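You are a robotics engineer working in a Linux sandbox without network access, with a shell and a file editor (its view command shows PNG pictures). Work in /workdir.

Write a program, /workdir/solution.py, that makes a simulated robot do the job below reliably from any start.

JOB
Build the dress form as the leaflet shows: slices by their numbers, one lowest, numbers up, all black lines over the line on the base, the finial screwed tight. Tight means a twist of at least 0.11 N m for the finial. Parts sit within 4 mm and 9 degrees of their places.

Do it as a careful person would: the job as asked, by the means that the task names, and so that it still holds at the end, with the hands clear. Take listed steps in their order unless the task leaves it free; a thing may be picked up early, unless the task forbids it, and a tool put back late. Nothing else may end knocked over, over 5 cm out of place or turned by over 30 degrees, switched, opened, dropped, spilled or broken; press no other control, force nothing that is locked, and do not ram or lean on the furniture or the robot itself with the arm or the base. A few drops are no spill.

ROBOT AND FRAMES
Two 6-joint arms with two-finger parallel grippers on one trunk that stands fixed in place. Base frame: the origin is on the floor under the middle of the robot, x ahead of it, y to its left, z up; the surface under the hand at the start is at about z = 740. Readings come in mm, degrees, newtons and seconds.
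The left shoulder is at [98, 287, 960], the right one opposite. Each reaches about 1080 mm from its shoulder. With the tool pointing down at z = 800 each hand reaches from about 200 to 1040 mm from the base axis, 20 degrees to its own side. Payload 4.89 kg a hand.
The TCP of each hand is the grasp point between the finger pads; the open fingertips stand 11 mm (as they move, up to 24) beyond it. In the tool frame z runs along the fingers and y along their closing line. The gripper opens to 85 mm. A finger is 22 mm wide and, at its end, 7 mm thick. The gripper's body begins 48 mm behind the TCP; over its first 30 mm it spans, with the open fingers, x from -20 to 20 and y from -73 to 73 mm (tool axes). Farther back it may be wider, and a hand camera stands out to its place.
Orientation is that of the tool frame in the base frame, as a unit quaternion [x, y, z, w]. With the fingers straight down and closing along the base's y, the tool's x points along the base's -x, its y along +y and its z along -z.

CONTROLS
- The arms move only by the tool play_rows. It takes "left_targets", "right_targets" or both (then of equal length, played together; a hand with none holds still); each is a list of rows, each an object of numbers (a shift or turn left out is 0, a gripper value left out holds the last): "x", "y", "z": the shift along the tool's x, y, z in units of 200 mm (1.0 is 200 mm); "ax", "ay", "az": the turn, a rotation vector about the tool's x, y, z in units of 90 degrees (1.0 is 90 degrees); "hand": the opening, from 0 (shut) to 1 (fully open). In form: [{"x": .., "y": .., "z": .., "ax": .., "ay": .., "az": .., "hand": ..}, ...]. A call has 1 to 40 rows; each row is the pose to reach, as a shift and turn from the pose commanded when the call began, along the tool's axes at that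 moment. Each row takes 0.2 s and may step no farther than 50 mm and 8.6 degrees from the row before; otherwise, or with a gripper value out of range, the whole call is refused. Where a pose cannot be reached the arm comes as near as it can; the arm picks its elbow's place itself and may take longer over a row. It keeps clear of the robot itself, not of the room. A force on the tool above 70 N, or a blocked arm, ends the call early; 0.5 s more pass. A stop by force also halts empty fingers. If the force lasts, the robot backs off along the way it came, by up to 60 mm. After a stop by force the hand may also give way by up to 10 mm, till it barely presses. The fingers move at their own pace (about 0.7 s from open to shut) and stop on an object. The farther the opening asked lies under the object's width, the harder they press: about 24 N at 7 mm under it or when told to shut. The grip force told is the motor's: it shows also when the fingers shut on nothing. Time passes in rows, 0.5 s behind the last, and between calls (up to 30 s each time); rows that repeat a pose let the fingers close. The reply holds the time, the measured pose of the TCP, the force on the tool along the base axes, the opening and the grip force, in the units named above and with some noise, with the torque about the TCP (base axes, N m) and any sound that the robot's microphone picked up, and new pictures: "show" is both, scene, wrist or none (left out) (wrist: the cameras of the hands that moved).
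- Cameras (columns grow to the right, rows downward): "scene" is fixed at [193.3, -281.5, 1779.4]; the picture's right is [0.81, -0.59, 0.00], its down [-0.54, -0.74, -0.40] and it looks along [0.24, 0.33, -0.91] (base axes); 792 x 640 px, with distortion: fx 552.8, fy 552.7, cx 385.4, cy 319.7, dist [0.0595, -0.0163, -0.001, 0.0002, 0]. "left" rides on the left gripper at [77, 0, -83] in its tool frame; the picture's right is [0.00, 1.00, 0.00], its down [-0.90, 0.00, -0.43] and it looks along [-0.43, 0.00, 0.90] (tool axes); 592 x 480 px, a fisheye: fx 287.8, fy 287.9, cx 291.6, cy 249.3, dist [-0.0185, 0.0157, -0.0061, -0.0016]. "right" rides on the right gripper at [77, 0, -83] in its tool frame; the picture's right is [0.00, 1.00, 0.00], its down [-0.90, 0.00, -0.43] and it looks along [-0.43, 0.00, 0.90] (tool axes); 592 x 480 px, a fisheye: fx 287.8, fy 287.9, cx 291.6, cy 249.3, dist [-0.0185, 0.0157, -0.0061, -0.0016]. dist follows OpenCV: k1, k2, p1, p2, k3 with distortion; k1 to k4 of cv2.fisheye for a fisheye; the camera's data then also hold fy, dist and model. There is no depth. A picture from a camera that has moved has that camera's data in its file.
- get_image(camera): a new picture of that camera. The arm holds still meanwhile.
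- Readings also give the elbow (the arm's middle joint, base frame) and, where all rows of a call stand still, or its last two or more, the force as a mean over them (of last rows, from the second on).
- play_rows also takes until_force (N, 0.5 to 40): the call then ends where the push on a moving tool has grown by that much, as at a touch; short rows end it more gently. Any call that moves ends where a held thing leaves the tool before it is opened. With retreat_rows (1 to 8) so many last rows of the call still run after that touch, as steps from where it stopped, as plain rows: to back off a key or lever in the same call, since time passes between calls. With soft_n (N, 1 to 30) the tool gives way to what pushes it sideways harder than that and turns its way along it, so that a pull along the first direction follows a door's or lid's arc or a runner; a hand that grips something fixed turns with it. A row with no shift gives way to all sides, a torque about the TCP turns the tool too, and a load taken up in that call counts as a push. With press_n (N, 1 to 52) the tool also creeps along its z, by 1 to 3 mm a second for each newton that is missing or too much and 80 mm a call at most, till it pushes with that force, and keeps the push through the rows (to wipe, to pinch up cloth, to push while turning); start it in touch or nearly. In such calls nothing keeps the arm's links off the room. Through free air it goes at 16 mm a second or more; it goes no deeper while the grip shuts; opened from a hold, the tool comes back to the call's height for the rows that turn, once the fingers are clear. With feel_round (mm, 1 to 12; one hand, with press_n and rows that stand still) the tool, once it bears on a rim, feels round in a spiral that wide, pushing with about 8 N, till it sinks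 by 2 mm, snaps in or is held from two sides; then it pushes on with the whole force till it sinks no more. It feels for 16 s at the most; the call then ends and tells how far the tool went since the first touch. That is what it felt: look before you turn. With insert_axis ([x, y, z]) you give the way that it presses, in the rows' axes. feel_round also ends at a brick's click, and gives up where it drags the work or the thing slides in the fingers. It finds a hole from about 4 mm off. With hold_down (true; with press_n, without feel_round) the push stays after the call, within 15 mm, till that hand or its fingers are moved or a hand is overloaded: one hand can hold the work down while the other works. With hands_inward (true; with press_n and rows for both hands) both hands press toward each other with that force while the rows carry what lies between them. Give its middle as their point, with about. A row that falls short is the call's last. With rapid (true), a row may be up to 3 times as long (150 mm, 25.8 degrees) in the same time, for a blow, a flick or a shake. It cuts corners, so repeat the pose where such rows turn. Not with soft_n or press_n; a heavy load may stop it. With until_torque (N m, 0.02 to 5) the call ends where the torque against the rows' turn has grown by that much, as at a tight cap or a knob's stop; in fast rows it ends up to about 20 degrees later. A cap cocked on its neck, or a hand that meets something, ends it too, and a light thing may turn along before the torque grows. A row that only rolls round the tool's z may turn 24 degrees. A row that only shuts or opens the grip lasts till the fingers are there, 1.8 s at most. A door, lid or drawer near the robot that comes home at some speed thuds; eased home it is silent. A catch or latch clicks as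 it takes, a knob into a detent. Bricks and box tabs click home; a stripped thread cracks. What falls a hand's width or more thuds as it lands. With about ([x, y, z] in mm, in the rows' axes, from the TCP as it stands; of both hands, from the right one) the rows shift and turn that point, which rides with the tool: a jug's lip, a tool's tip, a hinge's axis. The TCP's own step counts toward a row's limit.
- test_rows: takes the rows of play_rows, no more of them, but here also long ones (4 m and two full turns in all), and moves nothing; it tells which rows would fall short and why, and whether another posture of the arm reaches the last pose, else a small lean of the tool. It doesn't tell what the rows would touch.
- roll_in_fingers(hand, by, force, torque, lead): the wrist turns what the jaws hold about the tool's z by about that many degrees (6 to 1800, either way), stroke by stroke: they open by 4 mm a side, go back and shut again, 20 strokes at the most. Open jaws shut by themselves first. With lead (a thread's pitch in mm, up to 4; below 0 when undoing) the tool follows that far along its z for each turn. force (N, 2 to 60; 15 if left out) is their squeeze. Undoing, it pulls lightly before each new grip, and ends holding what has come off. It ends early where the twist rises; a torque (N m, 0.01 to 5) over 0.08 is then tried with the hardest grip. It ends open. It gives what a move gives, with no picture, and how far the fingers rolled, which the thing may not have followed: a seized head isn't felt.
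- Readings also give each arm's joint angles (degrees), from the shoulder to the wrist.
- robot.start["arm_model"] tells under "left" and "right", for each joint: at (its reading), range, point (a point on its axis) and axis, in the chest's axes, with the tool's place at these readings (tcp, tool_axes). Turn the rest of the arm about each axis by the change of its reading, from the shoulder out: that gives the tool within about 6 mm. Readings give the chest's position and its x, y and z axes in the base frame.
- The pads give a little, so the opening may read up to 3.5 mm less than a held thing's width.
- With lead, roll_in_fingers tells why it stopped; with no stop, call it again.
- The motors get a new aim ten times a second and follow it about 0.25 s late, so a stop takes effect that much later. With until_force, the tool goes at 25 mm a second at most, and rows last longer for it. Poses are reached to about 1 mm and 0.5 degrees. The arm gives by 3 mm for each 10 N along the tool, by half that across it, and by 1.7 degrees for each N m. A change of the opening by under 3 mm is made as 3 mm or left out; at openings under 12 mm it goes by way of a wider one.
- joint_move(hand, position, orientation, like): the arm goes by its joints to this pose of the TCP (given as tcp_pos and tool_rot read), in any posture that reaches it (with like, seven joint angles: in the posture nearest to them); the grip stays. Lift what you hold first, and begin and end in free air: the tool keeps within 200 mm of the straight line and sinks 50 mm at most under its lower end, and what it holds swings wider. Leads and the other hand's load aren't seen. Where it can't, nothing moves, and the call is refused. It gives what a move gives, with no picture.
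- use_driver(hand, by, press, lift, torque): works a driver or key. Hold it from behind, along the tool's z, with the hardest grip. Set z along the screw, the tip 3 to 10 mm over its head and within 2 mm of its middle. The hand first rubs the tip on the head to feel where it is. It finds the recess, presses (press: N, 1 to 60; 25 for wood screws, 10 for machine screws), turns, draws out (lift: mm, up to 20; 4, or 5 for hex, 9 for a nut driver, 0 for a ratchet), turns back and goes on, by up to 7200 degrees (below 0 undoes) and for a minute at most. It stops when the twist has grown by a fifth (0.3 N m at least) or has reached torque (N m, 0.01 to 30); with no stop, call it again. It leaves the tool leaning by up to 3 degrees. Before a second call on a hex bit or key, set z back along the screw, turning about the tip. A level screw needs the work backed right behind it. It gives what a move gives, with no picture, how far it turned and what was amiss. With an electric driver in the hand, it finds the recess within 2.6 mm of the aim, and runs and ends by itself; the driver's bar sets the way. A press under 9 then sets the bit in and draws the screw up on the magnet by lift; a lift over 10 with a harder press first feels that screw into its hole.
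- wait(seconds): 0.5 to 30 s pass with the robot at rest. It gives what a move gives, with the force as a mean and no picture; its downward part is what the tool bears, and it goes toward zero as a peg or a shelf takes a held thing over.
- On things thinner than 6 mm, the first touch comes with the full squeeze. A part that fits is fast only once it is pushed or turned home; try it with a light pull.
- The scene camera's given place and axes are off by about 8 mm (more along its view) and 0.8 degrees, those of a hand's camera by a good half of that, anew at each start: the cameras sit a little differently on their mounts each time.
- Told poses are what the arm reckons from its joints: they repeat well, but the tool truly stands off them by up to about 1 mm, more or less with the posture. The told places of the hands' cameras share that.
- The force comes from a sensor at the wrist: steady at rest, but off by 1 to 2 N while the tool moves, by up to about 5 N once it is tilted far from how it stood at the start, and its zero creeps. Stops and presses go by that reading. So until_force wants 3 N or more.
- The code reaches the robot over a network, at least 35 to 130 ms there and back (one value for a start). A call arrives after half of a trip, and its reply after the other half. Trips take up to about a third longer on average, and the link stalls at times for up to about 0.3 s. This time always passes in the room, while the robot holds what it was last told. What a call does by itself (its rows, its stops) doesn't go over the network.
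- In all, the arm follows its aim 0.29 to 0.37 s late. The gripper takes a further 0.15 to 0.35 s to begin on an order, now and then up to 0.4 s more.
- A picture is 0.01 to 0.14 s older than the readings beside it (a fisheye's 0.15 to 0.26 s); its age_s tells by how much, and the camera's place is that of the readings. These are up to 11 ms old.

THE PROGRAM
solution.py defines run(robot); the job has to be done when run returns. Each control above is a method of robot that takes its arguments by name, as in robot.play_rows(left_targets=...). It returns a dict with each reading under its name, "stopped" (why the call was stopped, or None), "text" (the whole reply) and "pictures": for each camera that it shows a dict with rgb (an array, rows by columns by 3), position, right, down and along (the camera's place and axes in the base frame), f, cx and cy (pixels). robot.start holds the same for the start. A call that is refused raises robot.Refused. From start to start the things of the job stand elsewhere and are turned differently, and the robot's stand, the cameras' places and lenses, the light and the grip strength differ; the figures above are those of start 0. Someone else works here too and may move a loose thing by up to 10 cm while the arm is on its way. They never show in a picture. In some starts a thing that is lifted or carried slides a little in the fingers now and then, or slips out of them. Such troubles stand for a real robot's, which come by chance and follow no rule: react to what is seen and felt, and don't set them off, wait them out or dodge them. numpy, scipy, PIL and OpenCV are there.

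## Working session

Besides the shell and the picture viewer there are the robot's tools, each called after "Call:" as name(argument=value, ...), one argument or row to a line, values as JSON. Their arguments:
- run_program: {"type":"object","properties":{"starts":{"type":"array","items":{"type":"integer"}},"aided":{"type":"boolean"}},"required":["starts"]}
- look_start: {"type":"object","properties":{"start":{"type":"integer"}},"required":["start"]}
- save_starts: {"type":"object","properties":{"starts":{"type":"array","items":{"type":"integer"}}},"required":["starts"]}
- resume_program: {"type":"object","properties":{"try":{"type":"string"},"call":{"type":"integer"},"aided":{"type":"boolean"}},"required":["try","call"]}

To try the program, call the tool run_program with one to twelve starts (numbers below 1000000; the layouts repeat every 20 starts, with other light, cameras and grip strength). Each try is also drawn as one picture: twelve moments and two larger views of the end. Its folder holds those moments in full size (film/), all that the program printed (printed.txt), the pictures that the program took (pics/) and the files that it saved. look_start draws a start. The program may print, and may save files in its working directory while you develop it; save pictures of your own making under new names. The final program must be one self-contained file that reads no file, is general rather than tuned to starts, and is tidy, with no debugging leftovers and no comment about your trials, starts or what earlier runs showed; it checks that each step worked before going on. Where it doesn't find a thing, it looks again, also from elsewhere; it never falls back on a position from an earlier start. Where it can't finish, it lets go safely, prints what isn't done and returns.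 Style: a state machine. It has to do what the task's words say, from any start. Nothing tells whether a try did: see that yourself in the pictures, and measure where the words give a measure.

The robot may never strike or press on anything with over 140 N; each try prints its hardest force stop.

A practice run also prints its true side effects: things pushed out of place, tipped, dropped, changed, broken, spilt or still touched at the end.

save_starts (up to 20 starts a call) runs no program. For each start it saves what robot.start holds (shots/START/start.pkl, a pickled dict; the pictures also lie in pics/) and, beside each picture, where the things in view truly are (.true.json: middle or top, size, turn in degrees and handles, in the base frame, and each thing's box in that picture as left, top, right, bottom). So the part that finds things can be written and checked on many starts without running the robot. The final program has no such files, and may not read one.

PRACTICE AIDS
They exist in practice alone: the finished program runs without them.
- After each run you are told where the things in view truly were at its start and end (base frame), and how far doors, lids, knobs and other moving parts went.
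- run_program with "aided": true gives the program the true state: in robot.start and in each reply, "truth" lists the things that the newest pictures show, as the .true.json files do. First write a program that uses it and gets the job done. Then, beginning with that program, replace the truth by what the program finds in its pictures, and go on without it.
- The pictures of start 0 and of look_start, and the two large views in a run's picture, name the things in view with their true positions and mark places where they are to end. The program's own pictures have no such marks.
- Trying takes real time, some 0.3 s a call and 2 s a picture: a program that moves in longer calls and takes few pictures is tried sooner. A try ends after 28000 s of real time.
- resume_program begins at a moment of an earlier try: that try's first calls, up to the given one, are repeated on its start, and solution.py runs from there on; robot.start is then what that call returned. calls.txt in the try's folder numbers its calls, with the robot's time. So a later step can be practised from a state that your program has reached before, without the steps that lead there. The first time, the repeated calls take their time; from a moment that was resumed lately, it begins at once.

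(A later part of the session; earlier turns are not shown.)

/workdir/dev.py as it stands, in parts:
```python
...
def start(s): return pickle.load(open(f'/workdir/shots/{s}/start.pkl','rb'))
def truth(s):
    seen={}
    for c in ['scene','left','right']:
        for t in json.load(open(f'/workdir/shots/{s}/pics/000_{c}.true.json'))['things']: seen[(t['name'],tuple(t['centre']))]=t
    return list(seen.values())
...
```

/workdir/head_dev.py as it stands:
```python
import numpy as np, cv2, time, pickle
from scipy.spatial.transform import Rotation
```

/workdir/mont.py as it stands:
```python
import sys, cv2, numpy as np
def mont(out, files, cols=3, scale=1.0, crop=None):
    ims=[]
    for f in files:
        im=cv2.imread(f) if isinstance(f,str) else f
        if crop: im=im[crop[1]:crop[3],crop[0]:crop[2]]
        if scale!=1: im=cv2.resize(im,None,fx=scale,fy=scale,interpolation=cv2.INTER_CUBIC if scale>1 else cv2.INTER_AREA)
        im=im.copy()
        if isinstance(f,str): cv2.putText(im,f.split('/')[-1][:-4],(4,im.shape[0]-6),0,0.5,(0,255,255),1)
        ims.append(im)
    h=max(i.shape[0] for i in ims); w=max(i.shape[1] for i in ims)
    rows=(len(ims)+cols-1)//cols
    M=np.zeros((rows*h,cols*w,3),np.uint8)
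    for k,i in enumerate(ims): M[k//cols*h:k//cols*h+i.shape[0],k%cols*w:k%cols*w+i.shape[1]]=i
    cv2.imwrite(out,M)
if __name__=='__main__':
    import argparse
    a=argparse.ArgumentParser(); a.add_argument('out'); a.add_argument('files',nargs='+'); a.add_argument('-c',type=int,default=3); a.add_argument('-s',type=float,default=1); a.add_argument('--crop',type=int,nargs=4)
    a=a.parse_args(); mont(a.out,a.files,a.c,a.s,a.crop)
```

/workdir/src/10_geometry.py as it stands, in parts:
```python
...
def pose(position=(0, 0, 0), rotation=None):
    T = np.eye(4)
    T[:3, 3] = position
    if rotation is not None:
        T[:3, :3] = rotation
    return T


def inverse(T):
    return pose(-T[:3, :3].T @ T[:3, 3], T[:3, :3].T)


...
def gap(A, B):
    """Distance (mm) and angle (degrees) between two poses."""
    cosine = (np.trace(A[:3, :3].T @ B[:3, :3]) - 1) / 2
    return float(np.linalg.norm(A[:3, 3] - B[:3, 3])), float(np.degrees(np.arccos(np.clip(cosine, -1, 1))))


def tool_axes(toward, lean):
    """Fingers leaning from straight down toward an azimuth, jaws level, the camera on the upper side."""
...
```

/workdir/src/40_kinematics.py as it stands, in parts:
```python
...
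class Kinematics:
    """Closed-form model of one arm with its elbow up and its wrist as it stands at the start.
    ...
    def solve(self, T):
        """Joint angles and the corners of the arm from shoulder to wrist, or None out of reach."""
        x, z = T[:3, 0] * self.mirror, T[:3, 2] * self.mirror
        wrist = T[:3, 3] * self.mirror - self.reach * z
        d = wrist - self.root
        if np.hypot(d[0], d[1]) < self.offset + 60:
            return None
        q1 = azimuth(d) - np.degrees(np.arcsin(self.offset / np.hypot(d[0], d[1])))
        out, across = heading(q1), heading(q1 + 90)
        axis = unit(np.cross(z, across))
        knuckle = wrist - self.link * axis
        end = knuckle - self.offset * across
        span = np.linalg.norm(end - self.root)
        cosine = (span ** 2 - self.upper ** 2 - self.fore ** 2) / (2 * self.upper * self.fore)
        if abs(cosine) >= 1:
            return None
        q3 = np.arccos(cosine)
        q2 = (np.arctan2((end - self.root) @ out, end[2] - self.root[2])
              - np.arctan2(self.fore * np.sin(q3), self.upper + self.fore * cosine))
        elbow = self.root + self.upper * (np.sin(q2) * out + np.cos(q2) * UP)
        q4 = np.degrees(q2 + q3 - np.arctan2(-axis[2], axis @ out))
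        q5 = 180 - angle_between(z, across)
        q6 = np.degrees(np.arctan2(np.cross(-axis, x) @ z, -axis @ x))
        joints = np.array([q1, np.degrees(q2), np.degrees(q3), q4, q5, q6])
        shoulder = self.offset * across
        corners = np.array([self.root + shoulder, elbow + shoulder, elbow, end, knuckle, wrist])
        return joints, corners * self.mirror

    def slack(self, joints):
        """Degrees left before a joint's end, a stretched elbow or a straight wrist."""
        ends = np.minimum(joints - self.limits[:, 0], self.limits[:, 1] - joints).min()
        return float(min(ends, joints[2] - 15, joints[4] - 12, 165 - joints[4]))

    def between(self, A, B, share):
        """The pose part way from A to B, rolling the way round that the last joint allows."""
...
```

```bash
cd /workdir && sed -i 's/q5 = 180 - angle_between(z, across)/q5 = angle_between(z, across)/' src/40_kinematics.py && cat > dev_motion.py <<'E'
class Hand:
    def __init__(self, robot, side):
        self.robot, self.side = robot, side
        self.kin = Kinematics(side, robot.start)
        self.take(robot.start)
    def take(self, r):
        self.reply = r
        self.T = pose(r[self.side + "_tcp_pos"], Rotation.from_quat(r[self.side + "_tool_rot"]).as_matrix())
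    def rows_to(self, A, B, pace=1.0):
        fine = [self.kin.between(A, B, s) for s in np.linspace(0, 1, 13)]
        cost = np.cumsum([0] + [max(d / 46, a / 8.0) for d, a in (gap(a, b) for a, b in zip(fine, fine[1:]))]) / pace
        if cost[-1] < 1e-3: return [B]
        for n in range(1, 200):
            steps = np.minimum(1, 0.34 * np.minimum(np.arange(n) + 1.5, np.arange(n)[::-1] + 0.6))
            if steps.sum() >= cost[-1]: break
        shares = np.interp(np.cumsum(steps) / steps.sum() * cost[-1], cost, np.linspace(0, 1, 13))
        return [self.kin.between(A, B, s) for s in shares]
    def play(self, poses, opening=None, **k):
        while poses:
            n = 0
            while n < min(40, len(poses)) and gap(self.T, poses[n])[1] < 170: n += 1
            rows = []
            for P in poses[:n]:
                D = inverse(self.T) @ P
                v = [*(D[:3, 3] / 200), *(Rotation.from_matrix(D[:3, :3]).as_rotvec(degrees=True) / 90)]
                row = dict(zip(("x", "y", "z", "ax", "ay", "az"), map(float, v)))
                if opening is not None: row["hand"] = float(opening / 85)
                rows.append(row)
            poses = poses[n:]
            self.take(self.robot.play_rows(**{self.side + "_targets": rows}, **k))
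            if self.reply["stopped"]: print('stopped', self.reply["stopped"]); break
    def move(self, *goals, opening=None, pace=1.0, hold=1, **k):
        poses, A = [], self.T
        for B in goals:
            poses += self.rows_to(A, B, pace); A = B
        self.play(poses + [A] * hold, opening, **k)
        print(self.side, np.round(A[:3, 3]), 'err', np.round(self.T[:3, 3] - A[:3, 3], 1), round(gap(self.T, A)[1], 2), len(poses), self.reply['clock'])
    def pic(self, cam=None):
        return self.robot.get_image(camera=cam or self.side)['pictures'][cam or self.side]
def view_pose(target, toward, lean, distance, off=25.0):
    R = tool_axes(toward, lean); a = np.radians(off)
    return pose(np.array(target, float) - R @ (np.array([77, 0, -83]) + distance * np.array([-np.sin(a), 0, np.cos(a)])), R)
E
cat > exp.py <<'E'
def run(robot):
    b=np.array([t for t in robot.start['truth'] if t['name']=='dress form base'][0]['centre']); b[2]=740
    H={s:Hand(robot,s) for s in ('left','right')}
    log=[]
    for s,sg in (('left',1),('right',-1)):
        h=H[s]
        h.move(pose([*h.T[:2,3],1100],h.T[:3,:3]),pose([520,-50+sg*250,1100],tool_axes(180,0))); log.append((s,h.pic()))
    log.append(('scene',h.pic('scene')))
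    for s,sg in (('left',1),('right',-1)):
        h=H[s]
        V=[((110,130),180,0,370,20),((90,310),180,10,280,20),((-20,330),180+sg*50,20,270,20),((-130,330),180+sg*90,5,270,10),((-130,170),180+sg*60,25,270,20),((-40,220),180-sg*10,25,270,20),((20,190),180-sg*65,15,330,20)]
        for (x,y),az,lean,d,off in V:
            T=view_pose(b+[x,sg*y,0],az,lean,d,off); sol=h.kin.solve(T); print(np.round(sol[0]),h.kin.slack(sol[0]))
            h.move(T); log.append((s,h.pic()))
        h.move(pose([*h.T[:2,3],1080],h.T[:3,:3]),pose([450,b[1]+sg*330,1080],tool_axes(180,0)))
    log.append(('scene',h.pic('scene')))
    print(log[-1][1].keys())
E
cat head_dev.py src/10_geometry.py src/40_kinematics.py dev_motion.py exp.py > solution.py
python3 - <<'E'
exec(open('solution.py').read())
from dev import *
for st in range(20):
    s=start(st); b=np.array([t for t in truth(st) if t['name']=='dress form base'][0]['centre']); b[2]=740
    out=[]
    for side,sg in (('left',1),('right',-1)):
        k=Kinematics(side,s)
        V=[((110,130),180,0,370,20),((90,310),180,10,280,20),((-20,330),180+sg*50,20,270,20),((-130,330),180+sg*90,5,270,10),((-130,170),180+sg*60,25,270,20),((-40,220),180-sg*10,25,270,20),((20,190),180-sg*65,15,330,20)]
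        for (x,y),az,lean,d,off in V:
            T=view_pose(b+[x,sg*y,0],az,lean,d,off); sol=k.solve(T)
            out.append(round(k.slack(sol[0])) if sol else None)
            if st==0: print(np.round(T[:3,3]-b),np.round(sol[1][3:]-b).tolist())
    print(st,out)
E
```

```text
[ 60. 130. 265.] [[-9.0, 282.0, 507.0], [-37.0, 151.0, 507.0], [60.0, 130.0, 507.0]]
[103. 310. 181.] [[32.0, 432.0, 436.0], [47.0, 299.0, 436.0], [145.0, 310.0, 419.0]]
[  8. 364. 166.] [[-75.0, 519.0, 423.0], [-28.0, 393.0, 423.0], [61.0, 427.0, 393.0]]
[-130.  376.  180.] [[-282.0, 467.0, 425.0], [-218.0, 349.0, 425.0], [-130.0, 397.0, 421.0]]
[-101.  220.  161.] [[-167.0, 425.0, 409.0], [-144.0, 293.0, 409.0], [-50.0, 309.0, 381.0]]
[ 17. 210. 161.] [[40.0, 334.0, 423.0], [28.0, 200.0, 423.0], [118.0, 192.0, 381.0]]
[ 30. 168. 229.] [[-6.0, 265.0, 479.0], [-39.0, 135.0, 479.0], [57.0, 111.0, 462.0]]
[  60. -130.  265.] [[14.0, -291.0, 507.0], [-33.0, -165.0, 507.0], [60.0, -130.0, 507.0]]
[ 103. -310.  181.] [[51.0, -447.0, 436.0], [46.0, -313.0, 436.0], [145.0, -310.0, 419.0]]
[   8. -364.  166.] [[-59.0, -540.0, 420.0], [-33.0, -408.0, 420.0], [61.0, -427.0, 393.0]]
[-130. -376.  180.] [[-257.0, -506.0, 423.0], [-228.0, -375.0, 423.0], [-130.0, -397.0, 421.0]]
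[-101. -220.  161.] [[-141.0, -448.0, 401.0], [-148.0, -314.0, 401.0], [-50.0, -309.0, 381.0]]
[  17. -210.  161.] [[60.0, -343.0, 423.0], [30.0, -213.0, 423.0], [118.0, -192.0, 381.0]]
[  30. -168.  229.] [[17.0, -273.0, 482.0], [-34.0, -149.0, 482.0], [57.0, -111.0, 462.0]]
0 [65, 65, 50, 24, 33, 65, 63, 72, 67, 50, 24, 36, 71, 65]
1 [73, 68, 48, 24, 36, 73, 66, 60, 61, 49, 23, 31, 60, 58]
2 [60, 55, 39, 17, 26, 57, 59, 58, 54, 39, 17, 25, 55, 57]
3 [74, 67, 48, 24, 36, 72, 66, 59, 61, 49, 23, 31, 59, 57]
4 [71, 66, 45, 24, 36, 72, 67, 53, 57, 47, 22, 28, 53, 51]
5 [65, 57, 39, 17, 28, 61, 65, 53, 52, 40, 17, 24, 51, 51]
6 [33, 34, 62, 53, 56, 30, 34, 47, 40, 61, 52, 59, 42, 49]
7 [69, 71, 61, 32, 44, 69, 64, 70, 71, 61, 32, 44, 70, 64]
8 [70, 62, 44, 20, 32, 66, 66, 57, 57, 45, 20, 28, 56, 56]
9 [44, 47, 64, 46, 55, 43, 44, 58, 52, 68, 45, 57, 54, 60]
10 [59, 66, 61, 34, 48, 60, 59, 71, 73, 62, 33, 42, 70, 62]
11 [68, 63, 47, 22, 32, 66, 65, 64, 62, 47, 22, 31, 63, 63]
12 [69, 73, 54, 28, 40, 72, 65, 66, 68, 55, 27, 36, 67, 63]
13 [48, 48, 65, 46, 57, 46, 50, 52, 49, 66, 46, 58, 49, 54]
14 [48, 45, 66, 48, 57, 45, 50, 46, 44, 65, 48, 57, 43, 47]
15 [64, 58, 42, 19, 29, 61, 63, 59, 57, 43, 18, 27, 58, 58]
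16 [72, 73, 54, 28, 40, 73, 65, 69, 69, 55, 27, 37, 69, 63]
17 [48, 47, 65, 46, 57, 46, 50, 52, 49, 66, 46, 58, 49, 54]
18 [64, 56, 39, 17, 27, 60, 63, 55, 53, 40, 17, 24, 53, 53]
19 [70, 63, 45, 21, 32, 67, 65, 60, 59, 46, 21, 29, 59, 59]
```

Call:
run_program(
  starts=[0,1,2,3,4,7,8,10,11,14,15,16],
  aided=true,
)

```text
start 0: the program ran to its end; ended at 53 s after 36 calls; force stops 0; side effects: none; picture: runs/004_start0/film.png
truly, at the start (base frame, mm): dress form base middle [508.0, 43.0, 875.0], turned 11.0 degrees; stem ball middle [383.0, -166.0, 762.0], turned 92.0 degrees; pin dish middle [617.0, 302.0, 751.0], turned -160.0 degrees; stem column middle [425.0, 190.0, 765.0], turned 7.0 degrees; hip plate middle [492.0, -144.0, 752.0], turned 82.0 degrees; body slice middle [456.0, -354.0, 754.0], turned -44.0 degrees; body slice middle [315.0, 314.0, 754.0], turned -165.0 degrees; body slice middle [337.0, -82.0, 752.0], turned 90.0 degrees; body slice middle [407.0, 415.0, 754.0], turned -98.0 degrees; body slice middle [511.0, 264.0, 754.0], turned 31.0 degrees; body slice middle [305.0, -384.0, 754.0], turned -74.0 degrees; body slice middle [309.0, 405.0, 754.0], turned 127.0 degrees; body slice middle [397.0, -234.0, 754.0], turned -93.0 degrees; body slice middle [402.0, 315.0, 754.0], turned -91.0 degrees; body slice middle [318.0, -239.0, 754.0], turned -84.0 degrees; body slice middle [501.0, 429.0, 754.0], turned -180.0 degrees
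truly, at the end (base frame, mm): dress form base middle [508.0, 43.0, 875.0], turned 11.0 degrees; stem ball middle [383.0, -166.0, 762.0], turned 92.0 degrees; pin dish middle [617.0, 302.0, 751.0], turned -160.0 degrees; stem column middle [425.0, 190.0, 765.0], turned 7.0 degrees; hip plate middle [492.0, -144.0, 752.0], turned 82.0 degrees; body slice middle [456.0, -354.0, 754.0], turned -44.0 degrees; body slice middle [315.0, 314.0, 754.0], turned -165.0 degrees; body slice middle [337.0, -82.0, 752.0], turned 90.0 degrees; body slice middle [407.0, 415.0, 754.0], turned -98.0 degrees; body slice middle [511.0, 264.0, 754.0], turned 31.0 degrees; body slice middle [305.0, -384.0, 754.0], turned -74.0 degrees; body slice middle [309.0, 405.0, 754.0], turned 127.0 degrees; body slice middle [397.0, -234.0, 754.0], turned -93.0 degrees; body slice middle [402.0, 315.0, 754.0], turned -91.0 degrees; body slice middle [318.0, -239.0, 754.0], turned -84.0 degrees; body slice middle [501.0, 429.0, 754.0], turned -180.0 degrees
left [ 520.  200. 1100.] err [-0.1  0.7  0.2] 0.0 12 3.4
right [ 520. -300. 1100.] err [-0.1 -0.1 -0.3] 0.0 8 6.0
[ 12.  11.  99. 110.  90.  12.] 65.28727593110705
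left [ 568.  173. 1005.] err [ 0.4 -0.3 -0.6] 0.0 5 8.3
[ -7.  19.  99. 108.  91.  -6.] 64.59386918993357
left [611. 353. 921.] err [ 0.1 -0.2  0.2] 0.12 7 10.7
[-21.  10. 114. 106.  80.  28.] 50.29558511049416
left [516. 407. 906.] err [0.  0.3 0.3] 0.25 9 13.5
[-28. -21. 140. 117.  86.  61.] 23.637505568856454
left [378. 419. 920.] err [-0.5 -0.8 -1.1] 0.29 8 16.2
[-10.  -4. 131. 110.  71.  48.] 33.320565609551835
left [407. 263. 901.] err [-0.1  0.1  1. ] 0.33 7 18.6
[ 5. 21. 99. 95. 92. -4.] 64.7378448926364
left [525. 253. 901.] err [ 0.1 -1.  -0.3] 0.23 11 21.8
[ 14.  13. 100. 104. 102. -50.] 63.423975977431894
left [538. 211. 969.] err [-0.6 -0.5  0.1] 0.31 9 24.7
left [ 450.  373. 1080.] err [-0.2  0.8 -0.6] 0.28 16 28.9
[ 20.  16.  92. 108.  90.  20.] 72.40117997882027
right [ 568.  -87. 1005.] err [ 0.1  0.2 -0.3] 0.11 8 31.4
[  2.  21.  97. 108.  90.   2.] 67.3365730846313
right [ 611. -267.  921.] err [-0.4 -0.1  0.2] 0.29 7 33.9
[-11.  10. 114. 108.  78.  37.] 49.73566888723026
right [ 516. -321.  906.] err [-0.1  0.4  1. ] 0.7 9 36.9
[-13. -20. 140. 119.  85.  77.] 24.069405835302717
right [ 378. -333.  920.] err [-0.1 -0.3 -0.8] 0.47 8 39.5
[  3.   0. 128. 116.  68.  61.] 35.624680161354235
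right [ 407. -177.  901.] err [ 0.1 -0.5 -0.1] 0.22 7 41.9
[13. 25. 93. 93. 89.  3.] 70.50490284025014
right [ 525. -167.  901.] err [ 0.3 -0.2  0.7] 0.15 11 45.2
[ 22.  19.  92. 100. 100. -42.] 64.8891338991865
right [ 538. -125.  969.] err [ 0.   0.2 -0.3] 0.14 10 48.2
right [ 450. -287. 1080.] err [0.8 0.  0.6] 0.41 16 52.4
dict_keys(['position', 'right', 'down', 'along', 'f', 'cx', 'cy', 'fy', 'dist', 'model', 'age_s', 'rgb'])

start 1: the program ran to its end; ended at 50 s after 36 calls; force stops 0; side effects: none; picture: runs/004_start1/film.png
truly, at the start (base frame, mm): dress form base middle [493.0, -96.0, 875.0], turned -58.0 degrees; stem ball middle [395.0, -305.0, 762.0], turned -135.0 degrees; pin dish middle [521.0, 180.0, 754.0], turned 32.0 degrees; stem column middle [554.0, 279.0, 765.0], turned -148.0 degrees; hip plate middle [478.0, -233.0, 750.0], turned -179.0 degrees; body slice middle [436.0, -511.0, 754.0], turned 8.0 degrees; body slice middle [290.0, 150.0, 754.0], turned -85.0 degrees; body slice middle [316.0, -239.0, 752.0], turned 74.0 degrees; body slice middle [380.0, 259.0, 754.0], turned -96.0 degrees; body slice middle [460.0, 87.0, 754.0], turned 23.0 degrees; body slice middle [309.0, -514.0, 754.0], turned -148.0 degrees; body slice middle [302.0, 273.0, 754.0], turned -172.0 degrees; body slice middle [431.0, -424.0, 754.0], turned -115.0 degrees; body slice middle [378.0, 159.0, 754.0], turned -89.0 degrees; body slice middle [319.0, -400.0, 754.0], turned -83.0 degrees; body slice middle [454.0, 319.0, 752.0], turned -66.0 degrees
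truly, at the end (base frame, mm): dress form base middle [493.0, -96.0, 875.0], turned -58.0 degrees; stem ball middle [395.0, -305.0, 762.0], turned -135.0 degrees; pin dish middle [521.0, 180.0, 754.0], turned 32.0 degrees; stem column middle [554.0, 279.0, 765.0], turned -148.0 degrees; hip plate middle [478.0, -233.0, 750.0], turned -179.0 degrees; body slice middle [436.0, -511.0, 754.0], turned 8.0 degrees; body slice middle [290.0, 150.0, 754.0], turned -85.0 degrees; body slice middle [316.0, -239.0, 752.0], turned 74.0 degrees; body slice middle [380.0, 259.0, 754.0], turned -96.0 degrees; body slice middle [460.0, 87.0, 754.0], turned 23.0 degrees; body slice middle [309.0, -514.0, 754.0], turned -148.0 degrees; body slice middle [302.0, 273.0, 754.0], turned -172.0 degrees; body slice middle [431.0, -424.0, 754.0], turned -115.0 degrees; body slice middle [378.0, 159.0, 754.0], turned -89.0 degrees; body slice middle [319.0, -400.0, 754.0], turned -83.0 degrees; body slice middle [454.0, 319.0, 752.0], turned -66.0 degrees
left [ 520.  200. 1100.] err [ 0.3 -0.2 -0.2] 0.16 6 2.2
right [ 520. -300. 1100.] err [-0.1 -0.1  0.2] 0.0 7 4.6
[ 26.  19.  88. 107.  90.  26.] 73.25652773084812
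left [ 553.   34. 1005.] err [-1.3 -0.2  0.2] 0.11 7 7.0
[  7.  21.  96. 107.  89.   7.] 67.55846878128645
left [596. 214. 921.] err [0.4 0.2 0.1] 0.46 7 9.5
[ -5.   9. 116. 110.  76.  43.] 48.21227709345648
left [501. 268. 906.] err [ 0.3  0.  -0.4] 0.31 9 12.2
[ -3. -19. 140. 120.  85.  87.] 24.033146398892484
left [363. 280. 920.] err [-0.6  0.1  0. ] 0.28 8 14.8
[ 10.   2. 128. 121.  67.  69.] 36.3236907260853
left [392. 124. 901.] err [-0.  -0.2 -0.7] 0.22 7 17.2
[18. 26. 91. 93. 86.  8.] 72.64430246952638
left [510. 114. 901.] err [-0.2  0.6  0.7] 0.13 11 20.4
[ 27.  21.  89.  98.  99. -37.] 65.91579699563867
left [523.  72. 969.] err [ 0.1 -0.4 -0.4] 0.26 10 23.4
left [ 450.  234. 1080.] err [0.3 0.7 0.3] 0.16 16 27.6
[  7.   6. 104. 110.  90.   7.] 59.823883631995116
right [ 553. -226. 1005.] err [ 0.4 -0.4  0.3] 0.0 5 29.5
[-12.  17. 103. 109.  92. -12.] 61.39442669015841
right [ 596. -406.  921.] err [-0.5  0.3 -0.4] 0.26 7 31.9
[-27.   9. 115. 105.  82.  22.] 49.4334131558048
right [ 501. -460.  906.] err [0.1 0.3 0.1] 0.3 9 34.7
[-39. -23. 141. 115.  86.  51.] 23.036887452893694
right [ 363. -472.  920.] err [ 0.1  0.3 -0.2] 0.43 8 37.3
[-18.  -7. 133. 106.  74.  39.] 31.122329909112636
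right [ 392. -316.  901.] err [-1.1 -0.1  0.5] 0.32 7 39.7
[ -0.  17. 104.  97.  94.  -9.] 59.72402730364037
right [ 510. -306.  901.] err [ 0.2 -0.1 -0.1] 0.22 11 42.9
[  9.   8. 106. 106. 102. -55.] 57.68235110889357
right [ 523. -264.  969.] err [-0.3 -0.1 -0. ] 0.3 10 45.9
right [ 450. -426. 1080.] err [ 0.9 -0.8 -0.2] 0.43 16 50.1
dict_keys(['position', 'right', 'down', 'along', 'f', 'cx', 'cy', 'fy', 'dist', 'model', 'age_s', 'rgb'])

start 2: the program ran to its end; ended at 52 s after 36 calls; force stops 0; side effects: none; picture: runs/004_start2/film.png
truly, at the start (base frame, mm): dress form base middle [437.0, -11.0, 875.0], turned -89.0 degrees; stem ball middle [453.0, -228.0, 762.0], turned 115.0 degrees; pin dish middle [446.0, 261.0, 754.0], turned 140.0 degrees; stem column middle [363.0, 177.0, 765.0], turned -85.0 degrees; hip plate middle [449.0, -140.0, 752.0], turned -55.0 degrees; body slice middle [415.0, -432.0, 753.0], turned 79.0 degrees; body slice middle [271.0, 271.0, 754.0], turned -87.0 degrees; body slice middle [286.0, -152.0, 754.0], turned -154.0 degrees; body slice middle [372.0, 406.0, 754.0], turned 90.0 degrees; body slice middle [407.0, 110.0, 751.0], turned 45.0 degrees; body slice middle [272.0, -380.0, 754.0], turned -168.0 degrees; body slice middle [274.0, 402.0, 754.0], turned -111.0 degrees; body slice middle [361.0, -279.0, 754.0], turned -95.0 degrees; body slice middle [344.0, 269.0, 754.0], turned -92.0 degrees; body slice middle [282.0, -282.0, 754.0], turned -86.0 degrees; body slice middle [470.0, 375.0, 754.0], turned 148.0 degrees
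truly, at the end (base frame, mm): dress form base middle [437.0, -11.0, 875.0], turned -89.0 degrees; stem ball middle [453.0, -228.0, 762.0], turned 115.0 degrees; pin dish middle [446.0, 261.0, 754.0], turned 140.0 degrees; stem column middle [363.0, 177.0, 765.0], turned -85.0 degrees; hip plate middle [449.0, -140.0, 752.0], turned -55.0 degrees; body slice middle [415.0, -432.0, 753.0], turned 79.0 degrees; body slice middle [271.0, 271.0, 754.0], turned -87.0 degrees; body slice middle [286.0, -152.0, 754.0], turned -154.0 degrees; body slice middle [372.0, 406.0, 754.0], turned 90.0 degrees; body slice middle [407.0, 110.0, 751.0], turned 45.0 degrees; body slice middle [272.0, -380.0, 754.0], turned -168.0 degrees; body slice middle [274.0, 402.0, 754.0], turned -111.0 degrees; body slice middle [361.0, -279.0, 754.0], turned -95.0 degrees; body slice middle [344.0, 269.0, 754.0], turned -92.0 degrees; body slice middle [282.0, -282.0, 754.0], turned -86.0 degrees; body slice middle [470.0, 375.0, 754.0], turned 148.0 degrees
left [ 520.  200. 1100.] err [ 0.1  0.3 -0.2] 0.16 12 3.4
right [ 520. -300. 1100.] err [-0.1 -0.8  0. ] 0.11 7 5.8
[ 20.   6. 104. 110.  90.  20.] 59.922936345128335
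left [ 497.  119. 1005.] err [ 0.  -0.7  0. ] 0.11 5 8.0
[ -1.  11. 109. 111.  90.  -1.] 54.51029735280363
left [540. 299. 921.] err [-1.   0.4  0.1] 0.32 7 10.4
[-17.  -0. 125. 108.  79.  31.] 39.258423116067576
left [445. 353. 906.] err [ 0.  -0.7  0.6] 0.2 9 13.3
[-25. -38. 147. 108.  85.  65.] 16.68287426382892
left [307. 365. 920.] err [0.2 0.3 0.1] 0.42 8 15.9
[ -2. -12. 138. 112.  69.  55.] 25.516159273624055
left [336. 209. 901.] err [-0.   0.6  0.3] 0.34 7 18.4
[ 12.  15. 107.  97.  89.   1.] 56.97318065974723
left [454. 199. 901.] err [ 0.4  0.1 -0.1] 0.32 11 21.6
[ 22.   9. 105. 103. 100. -42.] 58.950943426825006
left [467. 157. 969.] err [ 0.1 -0.1  0.3] 0.26 10 24.6
left [ 450.  319. 1080.] err [-1.1  0.  -0.8] 0.5 16 28.9
[ 18.   5. 106. 110.  90.  18.] 58.10887840932247
right [ 497. -141. 1005.] err [-0.3  0.7 -0.1] 0.11 7 31.2
[ -4.  11. 110. 111.  91.  -4.] 53.79963783207522
right [ 540. -321.  921.] err [ 0.4 -0.4 -0.3] 0.15 7 33.7
[-20.  -0. 125. 107.  80.  28.] 39.418279954306556
right [ 445. -375.  906.] err [-0.2  0.4  0.7] 0.08 9 36.6
[-30. -38. 147. 107.  86.  60.] 16.61291628683321
right [ 307. -387.  920.] err [-0.1 -0.2  0.3] 0.13 8 39.2
[ -6. -14. 139. 110.  70.  51.] 24.939465023459235
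right [ 336. -231.  901.] err [-0.1  0.2 -0.1] 0.34 7 41.6
[  9.  14. 109.  97.  90.  -1.] 55.4816187042358
right [ 454. -221.  901.] err [-0.6 -0.6  0.6] 0.37 11 44.9
[ 20.   7. 107. 104. 101. -44.] 56.905820792262816
right [ 467. -179.  969.] err [ 0.6  0.1 -0. ] 0.13 10 48.0
right [ 450. -341. 1080.] err [-0.1  0.6  0.4] 0.47 16 52.3
dict_keys(['position', 'right', 'down', 'along', 'f', 'cx', 'cy', 'fy', 'dist', 'model', 'age_s', 'rgb'])

start 3: the program ran to its end; ended at 49 s after 36 calls; force stops 0; side effects: none; picture: runs/004_start3/film.png
truly, at the start (base frame, mm): dress form base middle [489.0, -95.0, 875.0], turned -87.0 degrees; stem ball middle [354.0, -285.0, 762.0], turned -91.0 degrees; pin dish middle [465.0, 175.0, 754.0], turned -68.0 degrees; stem column middle [384.0, 1.0, 761.0], turned 29.0 degrees; hip plate middle [466.0, -275.0, 752.0], turned 75.0 degrees; body slice middle [399.0, -477.0, 754.0], turned 33.0 degrees; body slice middle [280.0, 157.0, 754.0], turned -81.0 degrees; body slice middle [273.0, -262.0, 754.0], turned 121.0 degrees; body slice middle [340.0, 315.0, 752.0], turned -178.0 degrees; body slice middle [435.0, 95.0, 754.0], turned -177.0 degrees; body slice middle [286.0, -490.0, 754.0], turned -84.0 degrees; body slice middle [269.0, 256.0, 754.0], turned -84.0 degrees; body slice middle [367.0, -362.0, 754.0], turned 168.0 degrees; body slice middle [352.0, 163.0, 754.0], turned -87.0 degrees; body slice middle [277.0, -390.0, 754.0], turned -84.0 degrees; body slice middle [440.0, 267.0, 754.0], turned -33.0 degrees
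truly, at the end (base frame, mm): dress form base middle [489.0, -95.0, 875.0], turned -87.0 degrees; stem ball middle [354.0, -285.0, 762.0], turned -91.0 degrees; pin dish middle [465.0, 175.0, 754.0], turned -68.0 degrees; stem column middle [384.0, 1.0, 761.0], turned 29.0 degrees; hip plate middle [466.0, -275.0, 752.0], turned 75.0 degrees; body slice middle [399.0, -477.0, 754.0], turned 33.0 degrees; body slice middle [280.0, 157.0, 754.0], turned -81.0 degrees; body slice middle [273.0, -262.0, 754.0], turned 121.0 degrees; body slice middle [340.0, 315.0, 752.0], turned -178.0 degrees; body slice middle [435.0, 95.0, 754.0], turned -177.0 degrees; body slice middle [286.0, -490.0, 754.0], turned -84.0 degrees; body slice middle [269.0, 256.0, 754.0], turned -84.0 degrees; body slice middle [367.0, -362.0, 754.0], turned 168.0 degrees; body slice middle [352.0, 163.0, 754.0], turned -87.0 degrees; body slice middle [277.0, -390.0, 754.0], turned -84.0 degrees; body slice middle [440.0, 267.0, 754.0], turned -33.0 degrees
left [ 520.  200. 1100.] err [-0.2 -0.3  0. ] 0.16 7 2.3
right [ 520. -300. 1100.] err [-0.5  0.1  0.3] 0.16 8 4.9
[ 26.  18.  89. 107.  90.  26.] 73.9555390717074
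left [ 549.   35. 1005.] err [ 0.2 -0.4 -0.5] 0.28 7 7.3
[  7.  20.  97. 108.  89.   7.] 66.82587643913813
left [592. 215. 921.] err [0.1 0.6 0.5] 0.15 7 9.7
[ -5.   8. 116. 110.  76.  43.] 47.59261288336833
left [497. 269. 906.] err [-0.2 -0.3 -0.1] 0.17 9 12.4
[ -3. -20. 140. 120.  85.  87.] 23.565961882275133
left [359. 281. 920.] err [ 0.1 -0.3  0. ] 0.18 8 14.9
[ 10.   1. 128. 120.  67.  69.] 35.744709962617264
left [388. 125. 901.] err [-0.1  0.5 -0.1] 0.18 7 17.3
[18. 25. 92. 93. 86.  8.] 71.89185407884712
left [506. 115. 901.] err [ 0.4 -0.1  0.3] 0.28 11 20.4
[ 27.  21.  89.  98.  99. -37.] 65.92797041063685
left [519.  73. 969.] err [-0.5  0.2 -0.4] 0.3 9 23.2
left [ 450.  235. 1080.] err [ 0.7 -0.5 -0.6] 0.26 16 27.3
[  7.   6. 105. 110.  90.   7.] 59.36987467606032
right [ 549. -225. 1005.] err [ 0.1 -0.3 -0.2] 0.16 5 29.2
[-12.  16. 103. 110.  92. -12.] 60.774142749418786
right [ 592. -405.  921.] err [-1.2 -0.8 -0.5] 0.51 7 31.6
[-27.   8. 115. 105.  82.  21.] 48.83566743306997
right [ 497. -459.  906.] err [ 0.   0.2 -0.4] 0.5 9 34.3
[-39. -23. 141. 115.  86.  51.] 22.614016398182287
right [ 359. -471.  920.] err [0.1 0.6 0.5] 0.35 8 36.8
[-18.  -8. 133. 106.  74.  39.] 30.631842170839036
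right [ 388. -315.  901.] err [-0.9  0.2 -0. ] 0.15 7 39.2
[ -0.  17. 105.  97.  94.  -9.] 59.16517930133391
right [ 506. -305.  901.] err [0.4 0.2 0.3] 0.25 11 42.3
[  9.   8. 107. 106. 102. -55.] 57.24055090403027
right [ 519. -263.  969.] err [-0.1  0.4 -0.6] 0.42 9 45.1
right [ 450. -425. 1080.] err [-0.2 -0.7  0.2] 0.34 16 49.2
dict_keys(['position', 'right', 'down', 'along', 'f', 'cx', 'cy', 'fy', 'dist', 'model', 'age_s', 'rgb'])

start 4: the program ran to its end; ended at 54 s after 36 calls; force stops 0; side effects: none; picture: runs/004_start4/film.png
truly, at the start (base frame, mm): dress form base middle [464.0, -147.0, 875.0], turned -15.0 degrees; stem ball middle [443.0, -568.0, 762.0], turned 35.0 degrees; pin dish middle [503.0, 117.0, 754.0], turned -138.0 degrees; stem column middle [524.0, 11.0, 765.0], turned -15.0 degrees; hip plate middle [482.0, -316.0, 752.0], turned 4.0 degrees; body slice middle [356.0, -566.0, 754.0], turned -142.0 degrees; body slice middle [279.0, 115.0, 754.0], turned -86.0 degrees; body slice middle [246.0, -300.0, 754.0], turned 110.0 degrees; body slice middle [357.0, 215.0, 754.0], turned -98.0 degrees; body slice middle [435.0, 15.0, 754.0], turned -94.0 degrees; body slice middle [256.0, -514.0, 754.0], turned -167.0 degrees; body slice middle [277.0, 243.0, 754.0], turned -171.0 degrees; body slice middle [397.0, -454.0, 754.0], turned 158.0 degrees; body slice middle [387.0, 111.0, 754.0], turned -72.0 degrees; body slice middle [269.0, -421.0, 754.0], turned 95.0 degrees; body slice middle [487.0, 265.0, 753.0], turned -39.0 degrees
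truly, at the end (base frame, mm): dress form base middle [464.0, -147.0, 875.0], turned -15.0 degrees; stem ball middle [443.0, -568.0, 762.0], turned 35.0 degrees; pin dish middle [503.0, 117.0, 754.0], turned -138.0 degrees; stem column middle [524.0, 11.0, 765.0], turned -15.0 degrees; hip plate middle [482.0, -316.0, 752.0], turned 4.0 degrees; body slice middle [356.0, -566.0, 754.0], turned -142.0 degrees; body slice middle [279.0, 115.0, 754.0], turned -86.0 degrees; body slice middle [246.0, -300.0, 754.0], turned 110.0 degrees; body slice middle [357.0, 215.0, 754.0], turned -98.0 degrees; body slice middle [435.0, 15.0, 754.0], turned -94.0 degrees; body slice middle [256.0, -514.0, 754.0], turned -167.0 degrees; body slice middle [277.0, 243.0, 754.0], turned -171.0 degrees; body slice middle [397.0, -454.0, 754.0], turned 158.0 degrees; body slice middle [387.0, 111.0, 754.0], turned -72.0 degrees; body slice middle [269.0, -421.0, 754.0], turned 95.0 degrees; body slice middle [487.0, 265.0, 753.0], turned -39.0 degrees
left [ 520.  200. 1100.] err [ 0.1 -0.1 -0.2] 0.11 9 2.8
right [ 520. -300. 1100.] err [ 0.  -0.1  0.3] 0.11 10 5.9
[ 31.  20.  86. 107.  90.  31.] 71.19486160619574
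left [ 524.  -17. 1005.] err [-0.5 -0.1  0. ] 0.11 8 8.8
[ 12.  20.  98. 108.  88.  12.] 66.24411294407761
left [567. 163. 921.] err [0.7 0.  0.3] 0.26 7 11.3
[  1.   7. 119. 112.  75.  49.] 45.458613622416664
left [472. 217. 906.] err [-0.1 -0.3  0.1] 0.18 9 14.2
[  7. -20. 140. 121.  85.  97.] 23.522531183620828
left [334. 229. 920.] err [0.3 0.1 0.2] 0.14 8 17.0
[ 18.   3. 128. 125.  66.  77.] 36.16953244278211
left [363.  73. 901.] err [0.1 0.3 0.1] 0.2 7 19.5
[24. 26. 91. 93. 84. 12.] 72.28016499063821
left [481.  63. 901.] err [ 0.2  0.3 -0.3] 0.32 11 23.0
[ 33.  23.  86.  96.  98. -31.] 67.0601602114729
left [494.  21. 969.] err [-0.8  0.4  0.3] 0.27 10 26.2
left [ 450.  183. 1080.] err [ 0.4  0.  -0.4] 0.26 16 30.7
[  1.   0. 111. 111.  90.   1.] 53.41208888556207
right [ 524. -277. 1005.] err [ 0.1  0.5 -0.6] 0.11 5 32.7
[-18.  13. 107. 111.  93. -18.] 56.790299155117324
right [ 567. -457.  921.] err [-0.8 -0.8  0.1] 0.35 7 35.2
[-34.   7. 117. 104.  85.  15.] 47.3727415394394
right [ 472. -511.  906.] err [-0.1  0.2  0.6] 0.39 9 38.1
[-51. -25. 142. 113.  87.  39.] 22.033677442203242
right [ 334. -523.  920.] err [-0.9  0.3 -0.1] 0.2 8 40.8
[-28. -12. 136. 102.  77.  30.] 28.13557353622511
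right [ 363. -367.  901.] err [ 0.5 -0.5 -0.2] 0.13 7 43.3
[ -6.  12. 111.  99.  97. -14.] 53.38319852672302
right [ 481. -357.  901.] err [1.  0.3 0.8] 0.13 11 46.6
[  3.   2. 113. 108. 103. -61.] 50.66085470647607
right [ 494. -315.  969.] err [-0.7 -0.4 -0.1] 0.17 10 49.8
right [ 450. -477. 1080.] err [ 0.6 -0.5 -0.4] 0.26 16 54.1
dict_keys(['position', 'right', 'down', 'along', 'f', 'cx', 'cy', 'fy', 'dist', 'model', 'age_s', 'rgb'])

start 7: the program ran to its end; ended at 51 s after 36 calls; force stops 0; side effects: none; picture: runs/004_start7/film.png
truly, at the start (base frame, mm): dress form base middle [577.0, -3.0, 875.0], turned -128.0 degrees; stem ball middle [476.0, -188.0, 762.0], turned -78.0 degrees; pin dish middle [626.0, 294.0, 754.0], turned 116.0 degrees; stem column middle [453.0, 191.0, 765.0], turned 102.0 degrees; hip plate middle [659.0, -239.0, 751.0], turned 64.0 degrees; body slice middle [456.0, -369.0, 754.0], turned -89.0 degrees; body slice middle [381.0, 267.0, 754.0], turned -87.0 degrees; body slice middle [380.0, -129.0, 754.0], turned -51.0 degrees; body slice middle [461.0, 397.0, 754.0], turned -36.0 degrees; body slice middle [574.0, 155.0, 754.0], turned 159.0 degrees; body slice middle [352.0, -421.0, 752.0], turned -125.0 degrees; body slice middle [352.0, 366.0, 754.0], turned -65.0 degrees; body slice middle [491.0, -274.0, 754.0], turned -100.0 degrees; body slice middle [454.0, 265.0, 754.0], turned -92.0 degrees; body slice middle [373.0, -267.0, 754.0], turned -88.0 degrees; body slice middle [537.0, 364.0, 754.0], turned -92.0 degrees
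truly, at the end (base frame, mm): dress form base middle [577.0, -3.0, 875.0], turned -128.0 degrees; stem ball middle [476.0, -188.0, 762.0], turned -78.0 degrees; pin dish middle [626.0, 294.0, 754.0], turned 116.0 degrees; stem column middle [453.0, 191.0, 765.0], turned 102.0 degrees; hip plate middle [659.0, -239.0, 751.0], turned 64.0 degrees; body slice middle [456.0, -369.0, 754.0], turned -89.0 degrees; body slice middle [381.0, 267.0, 754.0], turned -87.0 degrees; body slice middle [380.0, -129.0, 754.0], turned -51.0 degrees; body slice middle [461.0, 397.0, 754.0], turned -36.0 degrees; body slice middle [574.0, 155.0, 754.0], turned 159.0 degrees; body slice middle [352.0, -421.0, 752.0], turned -125.0 degrees; body slice middle [352.0, 366.0, 754.0], turned -65.0 degrees; body slice middle [491.0, -274.0, 754.0], turned -100.0 degrees; body slice middle [454.0, 265.0, 754.0], turned -92.0 degrees; body slice middle [373.0, -267.0, 754.0], turned -88.0 degrees; body slice middle [537.0, 364.0, 754.0], turned -92.0 degrees
left [ 520.  200. 1100.] err [0.5 0.  0.1] 0.0 7 2.4
right [ 520. -300. 1100.] err [-0.2 -0.1  0.1] 0.0 8 5.0
[ 15.  22.  84. 106.  90.  15.] 69.38050215398779
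left [ 637.  127. 1005.] err [-0.3 -0.2 -0.1] 0.0 6 7.4
[ -2.  28.  86. 104.  90.  -2.] 70.61262121717475
left [680. 307. 921.] err [-0.3 -0.1 -0.6] 0.21 7 9.8
[-14.  18. 103. 105.  78.  35.] 60.84406783426756
left [585. 361. 906.] err [ 0.  -0.3  0.8] 0.57 9 12.7
[-16.  -8. 132. 122.  85.  74.] 31.92875262712235
left [447. 373. 920.] err [-0.3  0.8 -0.4] 0.35 8 15.3
[ -2.   7. 120. 113.  69.  55.] 43.938292326475676
left [476. 217. 901.] err [ 0.3  0.5 -0.5] 0.1 7 17.8
[ 9. 30. 84. 90. 91. -1.] 69.18554354040897
left [594. 207. 901.] err [-0.1 -0.2  0.4] 0.4 11 21.0
[ 17.  24.  86.  99. 101. -47.] 63.85408306618436
left [607. 165. 969.] err [ 0.4 -0.4 -0.1] 0.27 9 23.8
left [ 450.  327. 1080.] err [-0.4  0.   0.6] 0.28 16 28.1
[ 14.  21.  85. 106.  90.  14.] 69.88088230755402
right [ 637. -133. 1005.] err [0.1 0.4 0.2] 0.0 7 30.4
[ -2.  28.  86. 104.  90.  -2.] 70.79182788578575
right [ 680. -313.  921.] err [-0.3 -0.4 -0.5] 0.29 7 32.9
[-14.  18. 103. 105.  79.  34.] 60.89637735247345
right [ 585. -367.  906.] err [0.4 0.5 0.6] 0.52 9 35.7
[-17.  -8. 132. 122.  85.  73.] 31.904260366119985
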